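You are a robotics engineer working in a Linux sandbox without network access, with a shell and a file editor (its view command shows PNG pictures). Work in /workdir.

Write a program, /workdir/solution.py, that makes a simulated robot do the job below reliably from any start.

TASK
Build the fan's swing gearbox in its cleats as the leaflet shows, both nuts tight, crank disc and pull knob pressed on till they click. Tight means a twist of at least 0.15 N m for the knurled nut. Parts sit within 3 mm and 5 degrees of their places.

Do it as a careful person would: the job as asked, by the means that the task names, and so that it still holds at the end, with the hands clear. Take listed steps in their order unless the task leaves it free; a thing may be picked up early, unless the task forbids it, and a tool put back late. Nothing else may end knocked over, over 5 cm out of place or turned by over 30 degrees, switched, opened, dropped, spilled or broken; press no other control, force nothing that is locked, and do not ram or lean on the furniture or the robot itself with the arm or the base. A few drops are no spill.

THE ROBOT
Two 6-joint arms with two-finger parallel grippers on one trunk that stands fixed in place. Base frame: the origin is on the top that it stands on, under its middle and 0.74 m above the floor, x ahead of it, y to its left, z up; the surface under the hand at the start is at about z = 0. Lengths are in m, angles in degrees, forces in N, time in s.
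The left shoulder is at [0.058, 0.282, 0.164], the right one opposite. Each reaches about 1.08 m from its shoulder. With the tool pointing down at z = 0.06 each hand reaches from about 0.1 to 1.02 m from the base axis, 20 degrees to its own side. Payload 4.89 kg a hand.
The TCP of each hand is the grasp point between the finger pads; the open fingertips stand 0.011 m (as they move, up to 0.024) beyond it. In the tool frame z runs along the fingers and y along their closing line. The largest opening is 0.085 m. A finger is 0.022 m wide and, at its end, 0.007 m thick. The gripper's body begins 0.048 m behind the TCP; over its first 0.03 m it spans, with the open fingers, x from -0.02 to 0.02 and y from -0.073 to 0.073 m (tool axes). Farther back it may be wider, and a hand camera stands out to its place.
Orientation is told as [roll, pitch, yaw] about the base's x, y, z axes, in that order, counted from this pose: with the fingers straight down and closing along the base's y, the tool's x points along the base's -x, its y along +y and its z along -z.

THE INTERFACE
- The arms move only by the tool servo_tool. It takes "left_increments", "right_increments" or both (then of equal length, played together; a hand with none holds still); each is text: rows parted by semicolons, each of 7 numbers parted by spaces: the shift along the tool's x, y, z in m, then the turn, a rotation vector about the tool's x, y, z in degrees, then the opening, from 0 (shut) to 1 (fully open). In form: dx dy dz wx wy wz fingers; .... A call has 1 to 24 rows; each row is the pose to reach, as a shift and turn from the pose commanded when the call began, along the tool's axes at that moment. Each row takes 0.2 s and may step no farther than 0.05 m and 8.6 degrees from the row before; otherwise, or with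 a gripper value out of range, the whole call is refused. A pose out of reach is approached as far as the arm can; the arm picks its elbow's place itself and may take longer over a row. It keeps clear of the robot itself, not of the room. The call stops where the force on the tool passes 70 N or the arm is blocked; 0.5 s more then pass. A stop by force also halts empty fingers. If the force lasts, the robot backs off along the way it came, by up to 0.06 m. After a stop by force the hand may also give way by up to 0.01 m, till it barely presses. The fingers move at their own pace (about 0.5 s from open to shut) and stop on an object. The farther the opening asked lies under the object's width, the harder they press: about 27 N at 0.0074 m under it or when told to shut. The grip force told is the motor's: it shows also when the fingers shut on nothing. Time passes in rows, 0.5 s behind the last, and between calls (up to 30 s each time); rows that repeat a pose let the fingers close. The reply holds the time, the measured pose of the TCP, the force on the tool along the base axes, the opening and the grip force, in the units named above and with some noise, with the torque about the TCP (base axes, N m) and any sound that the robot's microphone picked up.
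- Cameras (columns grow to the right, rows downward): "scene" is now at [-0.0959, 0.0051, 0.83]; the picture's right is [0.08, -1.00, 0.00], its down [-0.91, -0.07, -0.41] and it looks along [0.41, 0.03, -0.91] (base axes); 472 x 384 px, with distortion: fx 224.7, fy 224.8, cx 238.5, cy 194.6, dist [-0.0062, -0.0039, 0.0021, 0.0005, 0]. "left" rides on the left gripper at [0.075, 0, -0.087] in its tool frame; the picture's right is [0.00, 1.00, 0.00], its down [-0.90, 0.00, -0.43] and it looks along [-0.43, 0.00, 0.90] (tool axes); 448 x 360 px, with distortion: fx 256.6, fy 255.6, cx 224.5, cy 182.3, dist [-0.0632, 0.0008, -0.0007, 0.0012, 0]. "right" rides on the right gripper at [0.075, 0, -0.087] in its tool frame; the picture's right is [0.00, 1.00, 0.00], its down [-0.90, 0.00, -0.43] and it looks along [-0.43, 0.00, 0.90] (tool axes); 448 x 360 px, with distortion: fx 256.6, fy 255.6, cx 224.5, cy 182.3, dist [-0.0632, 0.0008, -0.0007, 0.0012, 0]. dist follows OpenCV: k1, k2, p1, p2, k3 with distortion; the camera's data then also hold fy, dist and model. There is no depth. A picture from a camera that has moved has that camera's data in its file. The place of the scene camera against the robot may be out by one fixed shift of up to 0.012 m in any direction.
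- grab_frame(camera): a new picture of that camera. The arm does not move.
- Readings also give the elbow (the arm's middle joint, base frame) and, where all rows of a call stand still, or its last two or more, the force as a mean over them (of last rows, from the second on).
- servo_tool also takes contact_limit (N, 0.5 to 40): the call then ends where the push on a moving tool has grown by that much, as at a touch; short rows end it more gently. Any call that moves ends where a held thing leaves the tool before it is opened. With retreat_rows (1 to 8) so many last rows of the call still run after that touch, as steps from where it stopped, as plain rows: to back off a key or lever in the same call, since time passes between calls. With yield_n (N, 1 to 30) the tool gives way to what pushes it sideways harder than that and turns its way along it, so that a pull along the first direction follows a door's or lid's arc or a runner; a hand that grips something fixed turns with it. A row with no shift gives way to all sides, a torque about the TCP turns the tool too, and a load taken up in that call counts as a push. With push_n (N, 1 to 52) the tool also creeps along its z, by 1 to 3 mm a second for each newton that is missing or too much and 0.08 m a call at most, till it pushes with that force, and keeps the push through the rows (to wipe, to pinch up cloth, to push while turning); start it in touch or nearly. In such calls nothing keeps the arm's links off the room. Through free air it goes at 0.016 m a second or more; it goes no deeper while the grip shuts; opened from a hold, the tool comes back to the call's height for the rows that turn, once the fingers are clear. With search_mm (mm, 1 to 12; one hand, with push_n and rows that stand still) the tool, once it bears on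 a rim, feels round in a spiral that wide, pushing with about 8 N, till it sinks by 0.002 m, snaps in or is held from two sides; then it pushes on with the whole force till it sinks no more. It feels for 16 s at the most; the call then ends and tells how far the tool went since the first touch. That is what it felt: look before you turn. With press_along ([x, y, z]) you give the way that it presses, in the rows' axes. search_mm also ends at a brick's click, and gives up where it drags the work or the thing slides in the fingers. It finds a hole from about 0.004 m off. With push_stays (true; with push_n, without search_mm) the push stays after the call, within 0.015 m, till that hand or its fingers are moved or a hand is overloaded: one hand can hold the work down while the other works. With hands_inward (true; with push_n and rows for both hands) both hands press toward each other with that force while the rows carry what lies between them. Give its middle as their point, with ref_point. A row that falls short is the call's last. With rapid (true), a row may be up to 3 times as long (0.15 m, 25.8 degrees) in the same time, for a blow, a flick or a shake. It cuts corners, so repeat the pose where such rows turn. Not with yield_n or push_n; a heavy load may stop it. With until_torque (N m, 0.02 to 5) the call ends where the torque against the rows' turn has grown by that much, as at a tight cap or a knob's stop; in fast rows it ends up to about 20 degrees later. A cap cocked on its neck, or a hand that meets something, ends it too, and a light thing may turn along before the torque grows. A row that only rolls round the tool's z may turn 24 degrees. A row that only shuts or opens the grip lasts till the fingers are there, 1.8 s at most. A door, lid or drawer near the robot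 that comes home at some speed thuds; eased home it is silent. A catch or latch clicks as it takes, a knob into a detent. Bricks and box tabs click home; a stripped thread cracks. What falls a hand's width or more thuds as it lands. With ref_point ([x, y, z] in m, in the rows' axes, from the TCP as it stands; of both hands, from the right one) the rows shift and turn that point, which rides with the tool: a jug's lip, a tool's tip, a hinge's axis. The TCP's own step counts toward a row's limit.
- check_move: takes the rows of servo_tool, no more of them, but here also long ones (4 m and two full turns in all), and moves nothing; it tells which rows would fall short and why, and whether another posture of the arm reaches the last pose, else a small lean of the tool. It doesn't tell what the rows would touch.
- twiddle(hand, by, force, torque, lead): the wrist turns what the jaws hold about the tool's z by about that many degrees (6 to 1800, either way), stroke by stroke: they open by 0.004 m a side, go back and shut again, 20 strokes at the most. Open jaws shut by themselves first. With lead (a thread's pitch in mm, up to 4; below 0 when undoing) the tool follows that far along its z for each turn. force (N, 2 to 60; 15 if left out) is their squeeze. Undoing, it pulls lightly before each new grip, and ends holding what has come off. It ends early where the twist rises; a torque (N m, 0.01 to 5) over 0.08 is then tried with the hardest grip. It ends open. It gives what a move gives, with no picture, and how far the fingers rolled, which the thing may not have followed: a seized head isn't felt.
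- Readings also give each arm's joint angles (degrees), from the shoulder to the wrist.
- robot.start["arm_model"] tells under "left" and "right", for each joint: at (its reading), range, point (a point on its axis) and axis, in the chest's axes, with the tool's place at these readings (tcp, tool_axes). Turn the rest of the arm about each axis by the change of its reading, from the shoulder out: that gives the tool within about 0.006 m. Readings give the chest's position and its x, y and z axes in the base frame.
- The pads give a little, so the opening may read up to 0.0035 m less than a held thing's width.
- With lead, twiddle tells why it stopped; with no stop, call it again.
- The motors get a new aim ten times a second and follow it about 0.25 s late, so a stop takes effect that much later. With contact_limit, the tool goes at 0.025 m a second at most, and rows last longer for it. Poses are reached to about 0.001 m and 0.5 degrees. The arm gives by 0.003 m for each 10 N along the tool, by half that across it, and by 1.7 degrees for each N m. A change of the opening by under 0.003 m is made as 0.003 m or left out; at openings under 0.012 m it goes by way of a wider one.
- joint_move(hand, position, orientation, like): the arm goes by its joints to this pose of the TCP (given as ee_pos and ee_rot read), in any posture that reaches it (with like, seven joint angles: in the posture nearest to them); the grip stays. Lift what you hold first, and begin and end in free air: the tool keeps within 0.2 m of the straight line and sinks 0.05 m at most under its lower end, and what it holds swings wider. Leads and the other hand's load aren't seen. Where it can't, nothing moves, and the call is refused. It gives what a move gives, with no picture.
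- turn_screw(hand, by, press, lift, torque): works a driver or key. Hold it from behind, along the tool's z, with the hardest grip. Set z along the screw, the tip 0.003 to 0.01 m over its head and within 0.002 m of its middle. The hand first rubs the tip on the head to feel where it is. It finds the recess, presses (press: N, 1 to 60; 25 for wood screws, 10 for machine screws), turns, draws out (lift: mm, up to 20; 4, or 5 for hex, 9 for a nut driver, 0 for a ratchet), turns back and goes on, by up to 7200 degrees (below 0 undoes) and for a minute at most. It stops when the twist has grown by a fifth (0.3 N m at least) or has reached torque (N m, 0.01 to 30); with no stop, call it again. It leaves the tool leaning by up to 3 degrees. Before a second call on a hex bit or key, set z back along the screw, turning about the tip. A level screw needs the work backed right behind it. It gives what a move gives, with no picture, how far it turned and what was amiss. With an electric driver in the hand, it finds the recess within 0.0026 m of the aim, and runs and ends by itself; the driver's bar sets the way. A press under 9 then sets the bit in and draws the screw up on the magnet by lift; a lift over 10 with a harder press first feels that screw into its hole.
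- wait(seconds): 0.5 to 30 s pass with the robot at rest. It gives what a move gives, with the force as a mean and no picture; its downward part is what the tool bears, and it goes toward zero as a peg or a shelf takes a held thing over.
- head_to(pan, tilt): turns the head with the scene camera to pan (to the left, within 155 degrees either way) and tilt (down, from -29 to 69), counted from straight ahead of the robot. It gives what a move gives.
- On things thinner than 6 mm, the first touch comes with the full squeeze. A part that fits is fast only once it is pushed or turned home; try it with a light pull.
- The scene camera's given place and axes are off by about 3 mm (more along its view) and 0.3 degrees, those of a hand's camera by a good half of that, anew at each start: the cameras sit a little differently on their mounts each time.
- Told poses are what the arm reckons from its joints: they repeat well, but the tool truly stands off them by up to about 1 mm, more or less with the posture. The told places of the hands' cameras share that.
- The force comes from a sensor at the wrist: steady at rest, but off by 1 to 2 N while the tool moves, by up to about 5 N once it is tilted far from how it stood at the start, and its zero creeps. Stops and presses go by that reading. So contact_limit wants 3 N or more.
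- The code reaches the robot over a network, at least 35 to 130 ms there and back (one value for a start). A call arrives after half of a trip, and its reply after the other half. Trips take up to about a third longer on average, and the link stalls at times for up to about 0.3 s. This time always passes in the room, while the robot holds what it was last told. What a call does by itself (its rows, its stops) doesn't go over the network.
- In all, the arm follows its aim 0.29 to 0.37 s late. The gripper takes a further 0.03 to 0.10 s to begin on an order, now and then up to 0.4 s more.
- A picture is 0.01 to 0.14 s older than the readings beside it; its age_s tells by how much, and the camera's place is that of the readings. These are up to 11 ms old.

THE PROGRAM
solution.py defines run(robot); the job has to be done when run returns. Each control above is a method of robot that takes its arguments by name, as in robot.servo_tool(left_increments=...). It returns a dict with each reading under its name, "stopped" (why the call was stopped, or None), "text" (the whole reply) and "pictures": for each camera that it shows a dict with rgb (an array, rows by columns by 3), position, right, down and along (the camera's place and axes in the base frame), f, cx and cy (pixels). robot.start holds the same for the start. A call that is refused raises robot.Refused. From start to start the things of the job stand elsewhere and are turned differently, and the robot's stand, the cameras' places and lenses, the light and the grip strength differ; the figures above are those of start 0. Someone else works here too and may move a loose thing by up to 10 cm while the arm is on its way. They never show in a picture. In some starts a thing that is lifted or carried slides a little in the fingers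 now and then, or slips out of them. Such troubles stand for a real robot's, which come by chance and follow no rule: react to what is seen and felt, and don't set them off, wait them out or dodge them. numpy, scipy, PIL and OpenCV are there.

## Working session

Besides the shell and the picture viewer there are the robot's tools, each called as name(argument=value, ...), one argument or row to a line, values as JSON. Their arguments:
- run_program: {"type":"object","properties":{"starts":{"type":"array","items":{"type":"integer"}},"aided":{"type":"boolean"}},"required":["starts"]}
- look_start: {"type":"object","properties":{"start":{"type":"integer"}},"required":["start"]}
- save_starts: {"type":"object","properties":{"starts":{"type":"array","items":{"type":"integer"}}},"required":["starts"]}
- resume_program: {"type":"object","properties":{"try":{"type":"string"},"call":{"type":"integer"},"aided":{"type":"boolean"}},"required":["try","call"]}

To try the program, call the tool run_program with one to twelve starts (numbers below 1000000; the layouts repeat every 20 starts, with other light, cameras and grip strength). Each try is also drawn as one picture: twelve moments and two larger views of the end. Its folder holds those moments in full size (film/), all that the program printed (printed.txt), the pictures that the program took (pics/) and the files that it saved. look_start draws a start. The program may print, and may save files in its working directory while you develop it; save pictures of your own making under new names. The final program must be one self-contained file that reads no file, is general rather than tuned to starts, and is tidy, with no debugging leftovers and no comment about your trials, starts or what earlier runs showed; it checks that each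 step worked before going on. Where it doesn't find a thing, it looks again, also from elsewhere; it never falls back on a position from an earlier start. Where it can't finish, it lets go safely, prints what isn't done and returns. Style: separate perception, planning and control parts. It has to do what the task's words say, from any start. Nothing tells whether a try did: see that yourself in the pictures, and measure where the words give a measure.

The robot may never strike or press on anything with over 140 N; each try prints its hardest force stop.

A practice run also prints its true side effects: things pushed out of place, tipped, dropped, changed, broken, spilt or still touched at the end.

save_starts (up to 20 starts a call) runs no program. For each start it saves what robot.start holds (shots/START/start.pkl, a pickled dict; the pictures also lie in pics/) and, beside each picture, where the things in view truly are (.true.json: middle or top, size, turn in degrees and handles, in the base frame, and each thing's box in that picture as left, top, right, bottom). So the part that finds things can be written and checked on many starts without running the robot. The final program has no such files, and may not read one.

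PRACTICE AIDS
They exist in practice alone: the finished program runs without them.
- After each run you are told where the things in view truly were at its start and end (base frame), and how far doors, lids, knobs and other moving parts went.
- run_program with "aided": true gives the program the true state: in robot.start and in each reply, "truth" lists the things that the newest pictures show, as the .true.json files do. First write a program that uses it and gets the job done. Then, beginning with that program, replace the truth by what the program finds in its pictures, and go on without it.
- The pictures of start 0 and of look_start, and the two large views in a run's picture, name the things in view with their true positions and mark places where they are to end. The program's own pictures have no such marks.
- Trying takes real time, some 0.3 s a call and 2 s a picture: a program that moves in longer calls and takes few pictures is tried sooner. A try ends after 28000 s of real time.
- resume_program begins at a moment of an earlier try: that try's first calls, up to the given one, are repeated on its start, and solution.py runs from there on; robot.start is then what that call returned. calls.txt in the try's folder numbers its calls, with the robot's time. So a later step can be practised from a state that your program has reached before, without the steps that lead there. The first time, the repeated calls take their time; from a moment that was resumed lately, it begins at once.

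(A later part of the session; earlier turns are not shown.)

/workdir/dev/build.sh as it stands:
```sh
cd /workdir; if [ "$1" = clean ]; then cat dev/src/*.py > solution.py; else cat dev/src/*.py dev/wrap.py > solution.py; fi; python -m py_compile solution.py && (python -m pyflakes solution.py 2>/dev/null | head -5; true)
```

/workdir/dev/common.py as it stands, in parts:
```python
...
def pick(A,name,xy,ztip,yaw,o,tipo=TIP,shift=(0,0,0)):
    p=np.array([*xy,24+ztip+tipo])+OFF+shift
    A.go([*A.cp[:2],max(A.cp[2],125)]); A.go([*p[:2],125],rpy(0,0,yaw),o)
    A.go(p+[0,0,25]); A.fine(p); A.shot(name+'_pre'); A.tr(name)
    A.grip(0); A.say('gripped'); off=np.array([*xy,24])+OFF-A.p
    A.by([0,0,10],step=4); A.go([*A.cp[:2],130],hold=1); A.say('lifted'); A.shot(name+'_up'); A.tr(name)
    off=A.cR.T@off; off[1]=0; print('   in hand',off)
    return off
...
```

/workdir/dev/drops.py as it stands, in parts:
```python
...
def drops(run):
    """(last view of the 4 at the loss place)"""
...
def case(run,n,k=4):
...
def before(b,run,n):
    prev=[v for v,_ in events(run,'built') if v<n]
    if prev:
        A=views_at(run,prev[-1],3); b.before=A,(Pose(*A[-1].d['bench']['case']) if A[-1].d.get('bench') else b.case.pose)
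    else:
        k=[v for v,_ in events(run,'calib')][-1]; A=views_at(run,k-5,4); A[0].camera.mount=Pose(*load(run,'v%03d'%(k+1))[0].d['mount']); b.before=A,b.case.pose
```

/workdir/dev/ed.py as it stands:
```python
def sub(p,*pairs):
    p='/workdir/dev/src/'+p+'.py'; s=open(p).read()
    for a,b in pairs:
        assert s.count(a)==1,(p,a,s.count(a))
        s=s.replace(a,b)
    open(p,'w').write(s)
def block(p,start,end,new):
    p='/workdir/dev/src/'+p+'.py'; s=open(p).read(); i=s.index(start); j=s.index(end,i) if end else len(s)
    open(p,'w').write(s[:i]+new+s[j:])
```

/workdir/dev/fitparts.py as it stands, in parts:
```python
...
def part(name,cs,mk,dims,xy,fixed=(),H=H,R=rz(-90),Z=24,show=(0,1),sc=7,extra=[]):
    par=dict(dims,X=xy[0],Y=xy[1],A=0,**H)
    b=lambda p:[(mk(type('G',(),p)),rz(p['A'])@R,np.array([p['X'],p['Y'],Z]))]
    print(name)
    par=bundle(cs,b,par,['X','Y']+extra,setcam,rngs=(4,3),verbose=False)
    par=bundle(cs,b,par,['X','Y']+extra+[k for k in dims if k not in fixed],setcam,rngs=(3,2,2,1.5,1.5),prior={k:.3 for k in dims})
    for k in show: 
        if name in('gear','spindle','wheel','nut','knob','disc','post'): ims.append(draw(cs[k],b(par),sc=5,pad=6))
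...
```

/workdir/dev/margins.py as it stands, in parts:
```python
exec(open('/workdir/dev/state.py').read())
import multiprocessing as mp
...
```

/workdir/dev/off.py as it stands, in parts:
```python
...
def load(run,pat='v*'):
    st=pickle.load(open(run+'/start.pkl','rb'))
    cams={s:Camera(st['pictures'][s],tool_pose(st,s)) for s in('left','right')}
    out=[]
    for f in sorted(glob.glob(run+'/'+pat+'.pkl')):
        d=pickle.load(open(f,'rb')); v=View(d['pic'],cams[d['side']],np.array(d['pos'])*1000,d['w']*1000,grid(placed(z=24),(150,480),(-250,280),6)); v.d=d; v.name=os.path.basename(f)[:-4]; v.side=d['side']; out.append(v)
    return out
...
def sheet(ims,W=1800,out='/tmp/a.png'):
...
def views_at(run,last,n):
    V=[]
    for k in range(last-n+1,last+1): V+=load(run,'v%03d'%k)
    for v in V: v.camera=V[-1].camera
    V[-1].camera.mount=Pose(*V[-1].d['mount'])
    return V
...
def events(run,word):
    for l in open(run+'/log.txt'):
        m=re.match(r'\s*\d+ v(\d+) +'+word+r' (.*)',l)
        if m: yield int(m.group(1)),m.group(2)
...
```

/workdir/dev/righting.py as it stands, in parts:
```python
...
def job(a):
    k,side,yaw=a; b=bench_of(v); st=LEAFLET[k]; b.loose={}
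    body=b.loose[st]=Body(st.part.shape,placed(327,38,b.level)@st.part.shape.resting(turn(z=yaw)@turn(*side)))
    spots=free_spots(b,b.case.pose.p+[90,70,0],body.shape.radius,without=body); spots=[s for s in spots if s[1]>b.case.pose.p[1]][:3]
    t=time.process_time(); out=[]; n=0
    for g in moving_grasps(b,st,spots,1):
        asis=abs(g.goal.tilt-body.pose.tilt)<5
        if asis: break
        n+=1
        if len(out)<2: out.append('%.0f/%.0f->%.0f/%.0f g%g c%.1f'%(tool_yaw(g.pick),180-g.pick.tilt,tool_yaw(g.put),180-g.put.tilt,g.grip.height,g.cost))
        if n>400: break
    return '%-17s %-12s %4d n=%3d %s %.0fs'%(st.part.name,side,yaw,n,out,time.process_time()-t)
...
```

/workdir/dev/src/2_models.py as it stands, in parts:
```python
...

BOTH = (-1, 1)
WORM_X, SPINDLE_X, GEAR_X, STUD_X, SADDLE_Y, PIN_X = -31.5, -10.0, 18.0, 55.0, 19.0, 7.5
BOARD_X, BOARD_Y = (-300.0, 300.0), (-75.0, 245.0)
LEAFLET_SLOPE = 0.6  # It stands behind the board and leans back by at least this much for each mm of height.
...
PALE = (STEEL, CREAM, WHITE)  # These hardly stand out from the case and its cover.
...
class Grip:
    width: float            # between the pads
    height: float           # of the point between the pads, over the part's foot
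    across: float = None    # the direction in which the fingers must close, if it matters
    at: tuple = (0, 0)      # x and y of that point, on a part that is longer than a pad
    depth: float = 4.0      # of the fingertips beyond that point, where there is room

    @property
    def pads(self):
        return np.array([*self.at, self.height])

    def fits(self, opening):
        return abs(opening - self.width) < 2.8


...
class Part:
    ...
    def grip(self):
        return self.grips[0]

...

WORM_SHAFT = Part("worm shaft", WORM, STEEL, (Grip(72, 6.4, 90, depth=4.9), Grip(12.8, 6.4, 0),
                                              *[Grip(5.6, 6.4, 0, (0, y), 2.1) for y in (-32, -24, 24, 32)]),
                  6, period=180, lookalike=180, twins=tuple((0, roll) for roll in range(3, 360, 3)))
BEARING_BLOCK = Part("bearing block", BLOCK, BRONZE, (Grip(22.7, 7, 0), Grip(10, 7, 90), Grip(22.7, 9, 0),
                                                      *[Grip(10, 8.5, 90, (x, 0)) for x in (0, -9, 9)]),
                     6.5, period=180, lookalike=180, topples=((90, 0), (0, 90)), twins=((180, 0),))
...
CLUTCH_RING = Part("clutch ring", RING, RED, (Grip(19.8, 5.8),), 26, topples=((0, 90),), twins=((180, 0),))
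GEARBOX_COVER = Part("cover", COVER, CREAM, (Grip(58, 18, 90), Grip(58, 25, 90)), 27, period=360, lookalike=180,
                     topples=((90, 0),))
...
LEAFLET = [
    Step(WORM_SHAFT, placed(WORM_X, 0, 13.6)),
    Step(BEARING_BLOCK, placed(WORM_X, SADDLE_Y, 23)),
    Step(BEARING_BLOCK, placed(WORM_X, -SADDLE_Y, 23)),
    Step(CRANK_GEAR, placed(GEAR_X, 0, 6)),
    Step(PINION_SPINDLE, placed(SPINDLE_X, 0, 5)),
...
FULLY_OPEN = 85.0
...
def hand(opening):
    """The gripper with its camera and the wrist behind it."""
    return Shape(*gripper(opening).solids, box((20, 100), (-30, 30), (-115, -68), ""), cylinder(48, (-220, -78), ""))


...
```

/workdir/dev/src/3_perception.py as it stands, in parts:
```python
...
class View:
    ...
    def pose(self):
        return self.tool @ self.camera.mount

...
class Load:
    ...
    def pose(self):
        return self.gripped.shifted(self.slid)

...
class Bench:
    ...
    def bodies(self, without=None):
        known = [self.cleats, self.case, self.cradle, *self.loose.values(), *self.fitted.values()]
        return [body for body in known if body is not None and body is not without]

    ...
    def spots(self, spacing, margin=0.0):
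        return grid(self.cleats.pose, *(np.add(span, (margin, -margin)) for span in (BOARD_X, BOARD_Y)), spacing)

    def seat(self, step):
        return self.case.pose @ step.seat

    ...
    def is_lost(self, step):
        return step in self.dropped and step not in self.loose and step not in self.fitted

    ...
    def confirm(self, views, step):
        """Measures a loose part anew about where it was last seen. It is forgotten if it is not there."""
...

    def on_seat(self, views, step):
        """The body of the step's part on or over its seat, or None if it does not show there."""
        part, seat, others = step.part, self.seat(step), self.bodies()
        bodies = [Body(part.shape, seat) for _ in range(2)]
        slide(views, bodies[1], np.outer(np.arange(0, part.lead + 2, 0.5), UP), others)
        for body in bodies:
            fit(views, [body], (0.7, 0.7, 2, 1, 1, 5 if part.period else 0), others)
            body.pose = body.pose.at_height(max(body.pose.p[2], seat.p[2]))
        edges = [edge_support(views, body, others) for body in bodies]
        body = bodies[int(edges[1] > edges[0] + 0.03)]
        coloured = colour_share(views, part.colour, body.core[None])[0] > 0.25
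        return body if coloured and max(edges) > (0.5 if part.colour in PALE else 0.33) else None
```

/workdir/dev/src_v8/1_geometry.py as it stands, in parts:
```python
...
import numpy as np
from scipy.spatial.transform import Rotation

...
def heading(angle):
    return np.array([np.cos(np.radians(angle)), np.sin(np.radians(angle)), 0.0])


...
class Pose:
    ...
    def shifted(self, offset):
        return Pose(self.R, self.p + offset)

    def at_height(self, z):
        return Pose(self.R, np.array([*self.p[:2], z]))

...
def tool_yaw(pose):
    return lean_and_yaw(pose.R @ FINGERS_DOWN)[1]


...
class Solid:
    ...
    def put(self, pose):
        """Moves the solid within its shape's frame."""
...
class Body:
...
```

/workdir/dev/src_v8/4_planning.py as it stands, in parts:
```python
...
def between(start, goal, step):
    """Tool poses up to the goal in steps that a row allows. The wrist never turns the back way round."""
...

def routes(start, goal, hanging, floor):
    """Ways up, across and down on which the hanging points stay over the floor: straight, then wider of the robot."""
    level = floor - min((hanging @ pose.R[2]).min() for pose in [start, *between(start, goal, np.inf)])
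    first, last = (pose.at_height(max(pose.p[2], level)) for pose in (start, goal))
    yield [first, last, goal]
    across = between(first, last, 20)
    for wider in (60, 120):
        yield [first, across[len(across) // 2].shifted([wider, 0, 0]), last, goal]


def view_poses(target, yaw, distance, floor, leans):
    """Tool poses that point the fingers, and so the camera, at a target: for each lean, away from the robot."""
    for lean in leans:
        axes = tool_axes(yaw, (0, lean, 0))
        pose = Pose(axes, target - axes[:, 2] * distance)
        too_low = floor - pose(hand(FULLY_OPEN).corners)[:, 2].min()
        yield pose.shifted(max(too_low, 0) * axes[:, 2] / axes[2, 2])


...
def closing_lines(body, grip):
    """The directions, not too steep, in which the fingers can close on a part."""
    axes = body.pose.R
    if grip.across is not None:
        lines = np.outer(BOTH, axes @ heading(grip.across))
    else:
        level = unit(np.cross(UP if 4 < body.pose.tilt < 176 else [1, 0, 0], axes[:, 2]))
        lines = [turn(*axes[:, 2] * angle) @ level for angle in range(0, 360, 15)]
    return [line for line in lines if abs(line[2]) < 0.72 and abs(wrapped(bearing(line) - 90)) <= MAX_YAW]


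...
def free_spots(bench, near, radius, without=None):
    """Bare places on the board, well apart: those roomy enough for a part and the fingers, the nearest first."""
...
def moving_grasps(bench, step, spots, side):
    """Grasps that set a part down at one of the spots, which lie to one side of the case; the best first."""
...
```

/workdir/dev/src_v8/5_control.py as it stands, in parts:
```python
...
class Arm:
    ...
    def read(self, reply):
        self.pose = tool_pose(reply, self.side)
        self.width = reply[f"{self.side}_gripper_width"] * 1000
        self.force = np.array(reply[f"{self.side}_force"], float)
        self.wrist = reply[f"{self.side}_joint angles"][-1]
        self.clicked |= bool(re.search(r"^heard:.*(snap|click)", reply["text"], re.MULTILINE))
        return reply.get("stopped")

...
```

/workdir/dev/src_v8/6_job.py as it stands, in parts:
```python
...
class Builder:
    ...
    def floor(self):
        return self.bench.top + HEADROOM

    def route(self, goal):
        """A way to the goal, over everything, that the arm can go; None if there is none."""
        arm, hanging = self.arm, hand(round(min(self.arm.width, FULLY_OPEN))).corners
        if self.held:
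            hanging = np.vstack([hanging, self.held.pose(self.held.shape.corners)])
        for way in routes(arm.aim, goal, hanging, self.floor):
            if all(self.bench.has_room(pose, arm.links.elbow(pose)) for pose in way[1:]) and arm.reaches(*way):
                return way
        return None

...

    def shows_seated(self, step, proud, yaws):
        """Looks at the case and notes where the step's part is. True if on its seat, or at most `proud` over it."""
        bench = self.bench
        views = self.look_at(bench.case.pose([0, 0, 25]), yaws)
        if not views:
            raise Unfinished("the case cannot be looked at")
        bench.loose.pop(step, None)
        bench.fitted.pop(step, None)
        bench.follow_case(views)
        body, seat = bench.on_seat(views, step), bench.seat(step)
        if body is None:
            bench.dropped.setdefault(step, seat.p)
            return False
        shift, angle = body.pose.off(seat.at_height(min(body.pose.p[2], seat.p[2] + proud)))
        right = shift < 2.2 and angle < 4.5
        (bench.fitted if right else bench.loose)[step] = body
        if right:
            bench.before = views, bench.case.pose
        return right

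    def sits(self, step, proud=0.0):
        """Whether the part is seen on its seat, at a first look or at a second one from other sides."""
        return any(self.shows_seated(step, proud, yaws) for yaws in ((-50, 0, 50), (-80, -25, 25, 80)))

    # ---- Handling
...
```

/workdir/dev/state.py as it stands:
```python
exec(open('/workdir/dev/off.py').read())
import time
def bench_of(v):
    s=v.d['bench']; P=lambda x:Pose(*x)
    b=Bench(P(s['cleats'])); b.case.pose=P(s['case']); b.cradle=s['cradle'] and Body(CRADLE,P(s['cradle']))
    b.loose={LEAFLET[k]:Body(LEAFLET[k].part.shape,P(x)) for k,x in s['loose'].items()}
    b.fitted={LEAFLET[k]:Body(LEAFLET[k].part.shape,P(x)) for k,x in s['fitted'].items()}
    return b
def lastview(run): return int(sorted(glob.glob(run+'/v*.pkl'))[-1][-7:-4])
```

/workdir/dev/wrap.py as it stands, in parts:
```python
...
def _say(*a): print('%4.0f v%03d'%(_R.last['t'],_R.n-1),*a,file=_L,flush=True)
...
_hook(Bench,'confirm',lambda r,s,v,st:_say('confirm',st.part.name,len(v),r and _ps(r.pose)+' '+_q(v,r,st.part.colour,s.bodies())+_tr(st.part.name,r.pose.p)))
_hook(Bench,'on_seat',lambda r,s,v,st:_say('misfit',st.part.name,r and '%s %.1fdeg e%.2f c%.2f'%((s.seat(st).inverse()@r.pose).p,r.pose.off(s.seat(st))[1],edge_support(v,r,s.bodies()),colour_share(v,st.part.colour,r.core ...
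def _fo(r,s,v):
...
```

```bash
cd /workdir; python - <<'E'
exec(open('dev/ed.py').read())
sub('1_geometry',("from scipy.spatial.transform import Rotation","from scipy.spatial import KDTree\nfrom scipy.spatial.transform import Rotation"))
sub('2_models',
("BOTH = (-1, 1)\n","BOTH = (-1, 1)\nX, Y, Z = (1, 0, 0), (0, 1, 0), (0, 0, 1)\n"),
("    across: float = None    # the direction in which","    across: tuple = None    # the direction in which"),
("Grip(72, 6.4, 90, depth=4.9), Grip(12.8, 6.4, 0),","Grip(72, 6.4, Y, depth=4.9), Grip(12.8, 6.4, X),"),
("Grip(5.6, 6.4, 0, (0, y), 2.1)","Grip(5.6, 6.4, X, (0, y), 2.1)"),
("""(Grip(22.7, 7, 0), Grip(10, 7, 90), Grip(22.7, 9, 0),
                                                      *[Grip(10, 8.5, 90, (x, 0)) for x in (0, -9, 9)]),""",
"""(Grip(22.7, 7, X), Grip(10, 7, Y), Grip(22.7, 9, X),
                                                      *[Grip(10, 8.5, Y, (x, 0)) for x in (0, -9, 9)],
                                                      *[Grip(11, 5.5, Z, (x, 0)) for x in (0, -9, 9)]),"""),
("(Grip(58, 18, 90), Grip(58, 25, 90))","(Grip(58, 18, Y), Grip(58, 25, Y))"))
sub('4_planning',
("axes @ heading(grip.across))","axes @ grip.across)"),
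("UP if 4 < body.pose.tilt < 176 else [1, 0, 0]","UP if 4 < body.pose.tilt < 176 else X"))
block('4_planning','def routes(','def view_poses','''def footprint(points, spacing):
    """The points as seen from above, thinned out."""
    return np.unique(np.round(points[:, :2] / spacing), axis=0) * spacing


def detour(bench, load, start, goal):
    """Two places to carry a load by, so that it is over the bare board for as much of its way as may be.

    What falls there stays about as it was held; what falls on another thing may bounce anywhere.
    """
    things = footprint(np.vstack([body.pose(body.shape.skin) for body in bench.bodies()]), 6)
    over = KDTree((things[:, None] - footprint(load.pose(load.shape.skin) - load.centre, 12)).reshape(-1, 2))
    places = np.vstack([start, goal, bench.spots(30, margin=70)])[:, :2]
    legs = places[None] - places[:, None]
    passed = places[:, None, None] + legs[:, :, None] * np.linspace(0, 1, 24)[:, None]
    risk = np.clip(2 - over.query(passed, distance_upper_bound=20)[0] / 10, 0, 1).mean(axis=2)
    cost = np.linalg.norm(legs, axis=2) * (1 + 8 * risk)
    return places[list(np.unravel_index(np.argmin(cost[0][:, None] + cost + cost[1]), cost.shape))]


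def routes(start, goal, hanging, floor, places=()):
    """Ways up, across and down on which the hanging points stay over the floor.

    The first goes by the places, if any are given; the others are straight, then wider of the robot.
    """
    level = floor - min((hanging @ pose.R[2]).min() for pose in [start, *between(start, goal, np.inf)])
    first, last = (pose.at_height(max(pose.p[2], level)) for pose in (start, goal))
    across = between(first, last, 20)
    if len(places):
        passed = [across[len(across) * k // (len(places) + 1)] for k in range(1, len(places) + 1)]
        yield [first, *[Pose(pose.R, np.array([*at, pose.p[2]])) for pose, at in zip(passed, places)], last, goal]
    yield [first, last, goal]
    for wider in (60, 120):
        yield [first, across[len(across) // 2].shifted([wider, 0, 0]), last, goal]


''')
sub('6_job',
("""        arm, hanging = self.arm, hand(round(min(self.arm.width, FULLY_OPEN))).corners
        if self.held:
            hanging = np.vstack([hanging, self.held.pose(self.held.shape.corners)])
        for way in routes(arm.aim, goal, hanging, self.floor):
""","""        arm, hanging, places = self.arm, hand(round(min(self.arm.width, FULLY_OPEN))).corners, ()
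        if self.held:
            hanging = np.vstack([hanging, self.held.pose(self.held.shape.corners)])
            places = detour(self.bench, Body(self.held.shape, goal @ self.held.pose), arm.aim.p, goal.p)
        for way in routes(arm.aim, goal, hanging, self.floor, places):
"""),
("def shows_seated(self, step, proud, yaws):","def shows_seated(self, step, proud, yaws, fell):"),
("bench.on_seat(views, step), bench.seat(step)","bench.on_seat(views, step, fell), bench.seat(step)"),
("""        return any(self.shows_seated(step, proud, yaws) for yaws in ((-50, 0, 50), (-80, -25, 25, 80)))
""","""        fell = self.bench.is_lost(step)
        return any(self.shows_seated(step, proud, yaws, fell) for yaws in ((-50, 0, 50), (-80, -25, 25, 80)))
"""))
sub('3_perception',
('''    def on_seat(self, views, step):
        """The body of the step's part on or over its seat, or None if it does not show there."""
''','''    def on_seat(self, views, step, fell):
        """The body of the step's part on or over its seat, or None. One that fell there has to show more clearly."""
'''),
("(0.5 if part.colour in PALE else 0.33)","(0.55 if fell else 0.45 if part.colour in PALE else 0.3)"))
s=open('dev/wrap.py').read().replace("lambda r,s,v,st:_say('misfit'","lambda r,s,v,st,fell:_say('misfit'"); open('dev/wrap.py','w').write(s)
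E
cat > /tmp/t7.py <<'E'
exec(open('/workdir/dev/state.py').read())
ims=[]
for run in ('runs/031_start20','runs/031_start23'):
  im=np.full((760,460,3),255,np.uint8); P=lambda p:(int((p[0]-100)*1.15),int(380-p[1]*1.15))
  for i,(n,txt) in enumerate(events(run,'take')):
    if not txt.startswith('True') or 'lean 0 -> 0' not in txt: continue
    v=load(run,'v%03d'%n)[0]; b=bench_of(v); name=txt[5:].split(' yaw')[0]
    st=[s for s in LEAFLET if s.part.name==name and s not in b.fitted][0]; body=b.loose.pop(st)
    t=time.time(); pl=detour(b,Body(body.shape,b.seat(st)),body.centre,b.seat(st).p); t=time.time()-t
    if i==0:
        for o in b.bodies()+[body]:
            for q in o.pose(o.shape.skin): cv2.circle(im,P(q),1,(170,170,170),-1)
        cv2.polylines(im,[np.array([P(b.cleats.pose([x,y,0])) for x,y in((-300,-75),(300,-75),(300,245),(-300,245))])],True,(0,0,0))
    col=tuple(int(c) for c in np.random.default_rng(i).integers(0,220,3))
    cv2.polylines(im,[np.array([P(q) for q in(body.centre,*pl,b.seat(st).p)])],False,col,2); cv2.putText(im,name.split()[-1],P(body.centre),0,.45,col)
    print(name,'%.1fs'%t,end='; ')
  ims.append(im)
sheet(ims,920)
for run,n in (('runs/032_start45',61),('runs/032_start50',77)):
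    V=views_at(run,n,3); b=bench_of(V[-1]); st=LEAFLET[2]; b.confirm(V,st) if b.dropped.setdefault(st,0)==0 else 0
    body=b.loose[st]; spots=free_spots(b,b.case.pose.p+[90,70,0],body.shape.radius,without=body)[:3]; t=time.time()
    print(); 
    for g in itertools.islice(moving_grasps(b,st,spots,1),3): print('%.0f/%.0f->%.0f/%.0f'%(tool_yaw(g.pick),180-g.pick.tilt,tool_yaw(g.put),180-g.put.tilt),g.grip,g.spare,'%.1f'%g.cost,'%.0fs'%(time.time()-t))
E
OMP_NUM_THREADS=1 python /tmp/t7.py
```

```text
worm shaft 0.3s; bearing block 0.1s; bearing block 0.1s; large crank gear 0.1s; pinion spindle 0.1s; worm wheel 0.1s; clutch ring 0.1s; cover 0.1s; knurled nut 0.1s; knurled nut 0.1s; crank disc 0.1s; pull knob 0.1s; worm shaft 0.1s; bearing block 0.1s; bearing block 0.1s; large crank gear 0.1s; pinion spindle 0.1s; worm wheel 0.1s; clutch ring 0.1s; cover 0.1s; knurled nut 0.1s; knurled nut 0.1s; crank disc 0.1s; pull knob 0.1s; Traceback (most recent call last):
  File "/tmp/t7.py", line 20, in <module>
    V=views_at(run,n,3); b=bench_of(V[-1]); st=LEAFLET[2]; b.confirm(V,st) if b.dropped.setdefault(st,0)==0 else 0
                                                           ~~~~~~~~~^^^^^^
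  File "src", line 1067, in confirm
  File "src", line 958, in find
  File "src", line 923, in perched
  File "src", line 916, in fitted
  File "src", line 945, in rate
  File "src", line 1057, in shown_before
TypeError: cannot unpack non-iterable NoneType object
```

View /tmp/a.png

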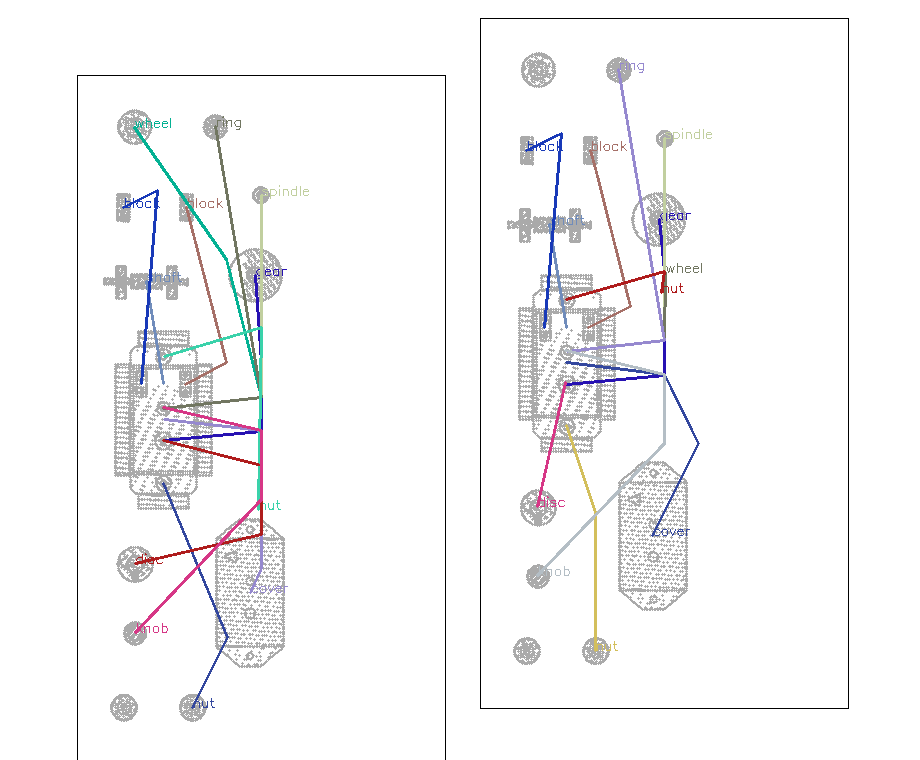

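```bash
cd /workdir; wc -l dev/src/*.py; cat /tmp/t7.py; cat dev/drops.py; ls runs | tail -30
```

```text
  305 dev/src/1_geometry.py
  198 dev/src/2_models.py
  605 dev/src/3_perception.py
  232 dev/src/4_planning.py
  109 dev/src/5_control.py
  447 dev/src/6_job.py
 1896 total
exec(open('/workdir/dev/state.py').read())
ims=[]
for run in ('runs/031_start20','runs/031_start23'):
  im=np.full((760,460,3),255,np.uint8); P=lambda p:(int((p[0]-100)*1.15),int(380-p[1]*1.15))
  for i,(n,txt) in enumerate(events(run,'take')):
    if not txt.startswith('True') or 'lean 0 -> 0' not in txt: continue
    v=load(run,'v%03d'%n)[0]; b=bench_of(v); name=txt[5:].split(' yaw')[0]
    st=[s for s in LEAFLET if s.part.name==name and s not in b.fitted][0]; body=b.loose.pop(st)
    t=time.time(); pl=detour(b,Body(body.shape,b.seat(st)),body.centre,b.seat(st).p); t=time.time()-t
    if i==0:
        for o in b.bodies()+[body]:
            for q in o.pose(o.shape.skin): cv2.circle(im,P(q),1,(170,170,170),-1)
        cv2.polylines(im,[np.array([P(b.cleats.pose([x,y,0])) for x,y in((-300,-75),(300,-75),(300,245),(-300,245))])],True,(0,0,0))
    col=tuple(int(c) for c in np.random.default_rng(i).integers(0,220,3))
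    cv2.polylines(im,[np.array([P(q) for q in(body.centre,*pl,b.seat(st).p)])],False,col,2); cv2.putText(im,name.split()[-1],P(body.centre),0,.45,col)
    print(name,'%.1fs'%t,end='; ')
  ims.append(im)
sheet(ims,920)
for run,n in (('runs/032_start45',61),('runs/032_start50',77)):
    V=views_at(run,n,3); b=bench_of(V[-1]); st=LEAFLET[2]; b.confirm(V,st) if b.dropped.setdefault(st,0)==0 else 0
    body=b.loose[st]; spots=free_spots(b,b.case.pose.p+[90,70,0],body.shape.radius,without=body)[:3]; t=time.time()
    print(); 
    for g in itertools.islice(moving_grasps(b,st,spots,1),3): print('%.0f/%.0f->%.0f/%.0f'%(tool_yaw(g.pick),180-g.pick.tilt,tool_yaw(g.put),180-g.put.tilt),g.grip,g.spare,'%.1f'%g.cost,'%.0fs'%(time.time()-t))
exec(open('/workdir/dev/state.py').read())
NAME=lambda st:'gearbox cover' if st.part.name=='cover' else st.part.name
def drops(run):
    """(last view of the 4 at the loss place)"""
    L=open(run+'/log.txt').read().split('\n'); out=[]
    for i,l in enumerate(L):
        if 'INJECTED' in l or 'left the tool' in l:
            for m in L[i+1:]:
                if ' built ' in m or 'INJECTED' in m: break
                if ' perched ' in m or ' discover ' in m:
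                    out.append(int(re.search(r' v(\d+)',m).group(1))); break
    return out
def case(run,n,k=4):
    V=views_at(run,n,k); b=bench_of(V[-1]); st=[s for s in LEAFLET if s not in b.fitted and s not in b.loose]
    st=st[0] if st else [s for s in LEAFLET if s not in b.fitted][0]
    b.loose.pop(st,None); b.dropped[st]=b.seat(st).p
    known=[x.centre for s,x in {**b.loose,**b.fitted}.items() if s.part is st.part]
    T=[t for v in V for t in v.d['truth'] if t['name']==NAME(st) and all(gap(np.array(t['centre'])*1000,c)>6 for c in known)]
    before(b,run,n)
    return V,b,st,(T[-1] if T else None)

def before(b,run,n):
    prev=[v for v,_ in events(run,'built') if v<n]
    if prev:
        A=views_at(run,prev[-1],3); b.before=A,(Pose(*A[-1].d['bench']['case']) if A[-1].d.get('bench') else b.case.pose)
    else:
        k=[v for v,_ in events(run,'calib')][-1]; A=views_at(run,k-5,4); A[0].camera.mount=Pose(*load(run,'v%03d'%(k+1))[0].d['mount']); b.before=A,b.case.pose
030_start3
030_start5
030_start6
030_start7
030_start8
030_start9
031_start20
031_start21
031_start22
031_start23
031_start24
031_start25
031_start26
031_start27
031_start28
031_start29
031_start30
031_start31
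032_start40
032_start41
032_start42
032_start43
032_start44
032_start45
032_start46
032_start47
032_start48
032_start49
032_start50
032_start51
```

```bash
cd /workdir; cat dev/src/4_planning.py
```

```text
# ======================================================================================================================
# Planning
# ======================================================================================================================

HEADROOM = 10.0       # kept over the tallest thing in travel
PICK_SPARE = 12.0     # by which the fingers are wider than a part when they go for it
RELEASE_SPARE = 5.0   # and when they let it go
MIN_CLEARANCE = 0.6
MAX_YAW = 140.0
ROW_TURN = 7.4
SHIFTS = (0, -4, 4, -7, 7)  # of the fingers along their width, where there is no room to take a part in the middle
APPROACH = 25.0       # the last stretch of the way to a part, along the fingers


def between(start, goal, step):
    """Tool poses up to the goal in steps that a row allows. The wrist never turns the back way round."""
    (lean0, yaw0), (lean1, yaw1) = (lean_and_yaw(pose.R @ FINGERS_DOWN) for pose in (start, goal))
    angle = np.hypot(np.linalg.norm(lean1 - lean0), yaw1 - yaw0)
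    count = max(1, int(np.ceil(max(np.linalg.norm(goal.p - start.p) / step, angle / ROW_TURN) - 1e-6)))
    return [Pose(tool_axes(yaw0 + t * (yaw1 - yaw0), lean0 + t * (lean1 - lean0)), start.p + t * (goal.p - start.p))
            for t in np.arange(1, count + 1) / count]


def footprint(points, spacing):
    """The points as seen from above, thinned out."""
    return np.unique(np.round(points[:, :2] / spacing), axis=0) * spacing


def detour(bench, load, start, goal):
    """Two places to carry a load by, so that it is over the bare board for as much of its way as may be.

    What falls there stays about as it was held; what falls on another thing may bounce anywhere.
    """
    things = footprint(np.vstack([body.pose(body.shape.skin) for body in bench.bodies()]), 6)
    over = KDTree((things[:, None] - footprint(load.pose(load.shape.skin) - load.centre, 12)).reshape(-1, 2))
    places = np.vstack([start, goal, bench.spots(30, margin=70)])[:, :2]
    legs = places[None] - places[:, None]
    passed = places[:, None, None] + legs[:, :, None] * np.linspace(0, 1, 24)[:, None]
    risk = np.clip(2 - over.query(passed, distance_upper_bound=20)[0] / 10, 0, 1).mean(axis=2)
    cost = np.linalg.norm(legs, axis=2) * (1 + 8 * risk)
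    return places[list(np.unravel_index(np.argmin(cost[0][:, None] + cost + cost[1]), cost.shape))]


def routes(start, goal, hanging, floor, places=()):
    """Ways up, across and down on which the hanging points stay over the floor.

    The first goes by the places, if any are given; the others are straight, then wider of the robot.
    """
    level = floor - min((hanging @ pose.R[2]).min() for pose in [start, *between(start, goal, np.inf)])
    first, last = (pose.at_height(max(pose.p[2], level)) for pose in (start, goal))
    across = between(first, last, 20)
    if len(places):
        passed = [across[len(across) * k // (len(places) + 1)] for k in range(1, len(places) + 1)]
        yield [first, *[Pose(pose.R, np.array([*at, pose.p[2]])) for pose, at in zip(passed, places)], last, goal]
    yield [first, last, goal]
    for wider in (60, 120):
        yield [first, across[len(across) // 2].shifted([wider, 0, 0]), last, goal]


def view_poses(target, yaw, distance, floor, leans):
    """Tool poses that point the fingers, and so the camera, at a target: for each lean, away from the robot."""
    for lean in leans:
        axes = tool_axes(yaw, (0, lean, 0))
        pose = Pose(axes, target - axes[:, 2] * distance)
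        too_low = floor - pose(hand(FULLY_OPEN).corners)[:, 2].min()
        yield pose.shifted(max(too_low, 0) * axes[:, 2] / axes[2, 2])


class Clutter:
    """The things near a place that the hand must keep off."""

    def __init__(self, bodies, place, level):
        points = np.vstack([body.pose(body.shape.skin) for body in bodies])
        self.points, self.level = points[np.linalg.norm(points[:, :2] - place[:2], axis=1) < 130], level

    def clearance(self, tool, *openings):
        """How far the hand stays off the things, up to 5 mm; below zero if it meets one, or the board."""
        if min(tool(hand(opening).corners)[:, 2].min() for opening in openings) < self.level + 0.5:
            return -np.inf
        local = tool.inverse()(self.points)
        return min(hand(opening).distance(local).min(initial=5.0) for opening in openings)


@dataclass(frozen=True, eq=False)
class Grasp:
    """A way to take a part and put it somewhere: the tool's pose at the pick and the part's pose at the end."""
    grip: Grip
    pick: Pose
    hold: Pose
    spare: float
    cost: float
    goal: Pose = None

    @property
    def put(self):
        return self.goal @ self.hold.inverse()


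def closing_lines(body, grip):
    """The directions, not too steep, in which the fingers can close on a part."""
    axes = body.pose.R
    if grip.across is not None:
        lines = np.outer(BOTH, axes @ grip.across)
    else:
        level = unit(np.cross(UP if 4 < body.pose.tilt < 176 else X, axes[:, 2]))
        lines = [turn(*axes[:, 2] * angle) @ level for angle in range(0, 360, 15)]
    return [line for line in lines if abs(line[2]) < 0.72 and abs(wrapped(bearing(line) - 90)) <= MAX_YAW]


def holding_poses(body, grip, lean=0, shifts=(0,), depth=None):
    """Tool poses that hold a part, each with its cost. The fingers lean about the line on which they close."""
    pads = body.pose(grip.pads)
    for line, shift in itertools.product(closing_lines(body, grip), shifts):
        yaw, slant = wrapped(bearing(line) - 90), np.degrees(np.arcsin(line[2]))
        straight = tool_axes(yaw, heading(yaw) * slant)
        axes = turn(*line * lean) @ straight
        tips = pads + (depth or grip.depth) * axes[:, 2] + shift * heading(yaw)
        tips -= straight[:, 2] * max(0, body.bottom + 1.2 + 11 * abs(axes[2, 0]) - tips[2])
        aside, _, beyond = (tips - pads) @ axes
        if abs(aside) < 7.5 and beyond > 0:
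            cost = abs(yaw) / 90 + abs(aside) / 3 + np.hypot(lean, slant) / 10 + max(0, grip.depth - 1 - beyond)
            yield Pose(axes, tips - axes[:, 2] * fingertip(grip.width)), cost


def backed_off(tool, distance=APPROACH):
    return tool @ placed(z=-distance)


def picks(bench, body, grip, poses, least=MIN_CLEARANCE):
    """The grasps, still without a goal, at those of the holding poses that the fingers have room for and can get to."""
    others, itself = (Clutter(bodies, body.pose.p, bench.level) for bodies in (bench.bodies(without=body), [body]))
    for pose, cost in poses:
        if itself.clearance(pose, grip.width + 2) < 0.3:
            continue
        way = [backed_off(pose, APPROACH / 2), backed_off(pose), backed_off(pose).shifted(15 * UP)]
        cost += 4 * sum(shift < 4 and angle < 20 for shift, angle in map(pose.off, bench.missed))
        for spare, penalty in ((min(PICK_SPARE, FULLY_OPEN - grip.width - 2), 0), (RELEASE_SPARE, 2), (3, 5)):
            room = others.clearance(pose, grip.width, grip.width + spare)
            if room >= least and all(clutter.clearance(passed, grip.width + spare) >= least
                                     for clutter in (others, itself) for passed in way):
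                cost += penalty + (5 - room) / 2 + 8 * max(0, MIN_CLEARANCE - room)
                yield Grasp(grip, pose, pose.inverse() @ body.pose, spare, cost)
                break


def fitting_grasps(bench, step):
    """The upright grasps that have room both where the part is and on its seat, the best first.

    A part that would fit either way round stays the way round that it is laid out.
    """
    part, body, seat = step.part, bench.loose[step], bench.seat(step)
    if body.pose.tilt > 4:
        return []
    at_seat, width = Clutter(bench.bodies(without=body), seat.p, bench.level), part.grip.width
    lies = body.pose.yaw - seat.yaw
    yaws = [lies - wrapped(lies, part.period)] if part.period else lies + np.arange(0, 360, 15)
    grasps, rooms = [], {}
    poses = holding_poses(body, part.grip, shifts=(0, -3.5, 3.5))
    for pick, yaw in itertools.product(picks(bench, body, part.grip, poses), yaws):
        grasp = replace(pick, goal=seat @ placed(yaw=yaw))
        key = put_yaw, _ = round(tool_yaw(grasp.put)), round(grasp.hold.p[0])
        if abs(put_yaw) <= MAX_YAW and key not in rooms:
            rooms[key] = at_seat.clearance(grasp.put, width, width + RELEASE_SPARE)
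        if rooms.get(key, -1) >= MIN_CLEARANCE:
            swing = abs(put_yaw - tool_yaw(grasp.pick))
            grasps.append(replace(grasp, cost=grasp.cost + (5 - rooms[key]) + abs(put_yaw) / 180 + swing / 40))
    return sorted(grasps, key=lambda grasp: grasp.cost)


def free_spots(bench, near, radius, without=None):
    """Bare places on the board, well apart: those roomy enough for a part and the fingers, the nearest first."""
    spots = bench.spots(20, margin=radius + 25)
    room = np.min([np.linalg.norm(spots[:, None, :2] - body.pose(body.shape.corners)[:, :2], axis=2).min(axis=1)
                   if body.shape.radius < 30 else body.distance(spots + 3 * UP)
                   for body in bench.bodies(without)], axis=0)
    chosen = []
    for spot in sorted(spots[room > radius + 28], key=lambda spot: gap(spot, near)):
        if all(gap(spot, other) > 35 for other in chosen):
            chosen.append(spot)
    return chosen


def turnings(bench, step, tool, side):
    """The ways in which a tool may turn a loose part: its new axes, the swing wanted after that, and a cost.

    The part is to end upright and turned as on its seat; one that is upside down is first laid on its side. Failing
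    that, it stays as it lies, with its top to that side from which the arm can best lean to it.
    """
    pose, period = bench.loose[step].pose, step.part.period
    if pose.tilt < 150:
        righted = [turn(*-lean_and_yaw(pose.R)[0]) @ pose.R]
    else:
        righted = [axes for axes in (turn(*tool.R[:, 1] * s * 90) @ pose.R for s in BOTH) if axes[2, 2] > -0.1]
    for axes in righted:
        yield axes, wrapped(bench.seat(step).yaw - lean_and_yaw(axes)[1], period) if period else 0, 0
    if not pose.upright:
        yield pose.R, wrapped(side * 90 - bearing(pose.R[:, 2])), 17


def moving_picks(bench, body, grips, count=260):
    """The best of the grasps, still without a goal, that do to move a part: leaning, shallow or tight if need be."""
    leans = (0, -15, 15, -25, 25) if body.pose.upright else range(-60, 61, 10)
    found = []
    for (rank, grip), lean in itertools.product(enumerate(grips), leans):
        poses = [entry for depth in (grip.depth, 1.5) for entry in holding_poses(body, grip, lean, SHIFTS, depth)]
        poses.sort(key=lambda entry: entry[1])
        found += [replace(pick, cost=pick.cost + rank / 2)
                  for pick in itertools.islice(picks(bench, body, grip, poses, least=-1.5), count // len(leans))]
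    return sorted(found, key=lambda pick: pick.cost)


def moving_grasps(bench, step, spots, side):
    """Grasps that set a part down at one of the spots, which lie to one side of the case; the best first."""
    part, body = step.part, bench.loose[step]
    clutters = [Clutter(bench.bodies(without=body), spot, bench.level) for spot in spots]
    options = []
    for pick in moving_picks(bench, body, part.grips):
        for axes, wanted, cost in turnings(bench, step, pick.pick, side):
            put = Pose(axes @ pick.hold.R.T, np.zeros(3))
            yaw, lean = tool_yaw(put), 180 - put.tilt
            cost += pick.cost + lean / 10 + (lean / 45) ** 2
            swings = [np.clip(yaw + wanted, -MAX_YAW, MAX_YAW) - yaw]
            swings += [] if lean < 10 else list(np.arange(-135, 136, 45) - yaw)
            options += [(cost + place + abs(swing - wanted) / 90, pick, axes, swing, place)
                        for swing in swings for place in range(len(spots))]
    for _, pick, axes, swing, place in sorted(options, key=lambda option: option[0]):
        grasp = replace(pick, goal=placed(*spots[place]) @ part.shape.resting(turn(z=swing) @ axes))
        release = grasp.put.shifted((0 if grasp.put.tilt > 150 else 5) * UP)  # A leaning finger may touch down first.
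        if clutters[place].clearance(release, pick.grip.width, pick.grip.width + PICK_SPARE) >= MIN_CLEARANCE:
            yield grasp
```

```bash
cd /workdir; cat > /tmp/t8.py <<'E'
exec(open('/workdir/dev/drops.py').read())
for run,n in (('runs/032_start45',61),('runs/032_start50',77)):
    V=views_at(run,n,3); b=bench_of(V[-1]); st=LEAFLET[2]; before(b,run,n)
    b.dropped.setdefault(st,0); print(st in b.loose, [s.part.name for s in b.loose])
    b.confirm(V,st)
    body=b.loose[st]; print(body.centre, body.pose.tilt); spots=free_spots(b,b.case.pose.p+[90,70,0],body.shape.radius,without=body)[:3]; t=time.time()
    print(); 
    for g in itertools.islice(moving_grasps(b,st,spots,1),3): print('%.0f/%.0f->%.0f/%.0f'%(tool_yaw(g.pick),180-g.pick.tilt,tool_yaw(g.put),180-g.put.tilt),g.grip,g.spare,'%.1f'%g.cost,'%.0fs'%(time.time()-t))
E
OMP_NUM_THREADS=1 python /tmp/t8.py
```

```text
True ['cover', 'large crank gear', 'crank disc', 'pull knob', 'knurled nut', 'knurled nut', 'worm wheel', 'pinion spindle', 'clutch ring', 'bearing block']
[158.66  81.84  29.11] 89.99999999999999

80/40->140/40 Grip(width=11, height=5.5, across=(0, 0, 1), at=(-9, 0), depth=4.0) 12.0 26.9 4s
80/40->135/40 Grip(width=11, height=5.5, across=(0, 0, 1), at=(-9, 0), depth=4.0) 12.0 26.9 4s
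-100/40->-45/40 Grip(width=11, height=5.5, across=(0, 0, 1), at=(-9, 0), depth=4.0) 12.0 27.2 4s
True ['cover', 'large crank gear', 'crank disc', 'pull knob', 'knurled nut', 'knurled nut', 'worm wheel', 'pinion spindle', 'clutch ring', 'bearing block']
[239.32 108.49  29.32] 89.99999999999999

-61/0->0/0 Grip(width=11, height=5.5, across=(0, 0, 1), at=(9, 0), depth=4.0) 12.0 4.7 4s
-61/0->0/0 Grip(width=11, height=5.5, across=(0, 0, 1), at=(0, 0), depth=4.0) 12.0 5.2 4s
-61/0->0/0 Grip(width=11, height=5.5, across=(0, 0, 1), at=(0, 0), depth=4.0) 12.0 5.2 4s
```

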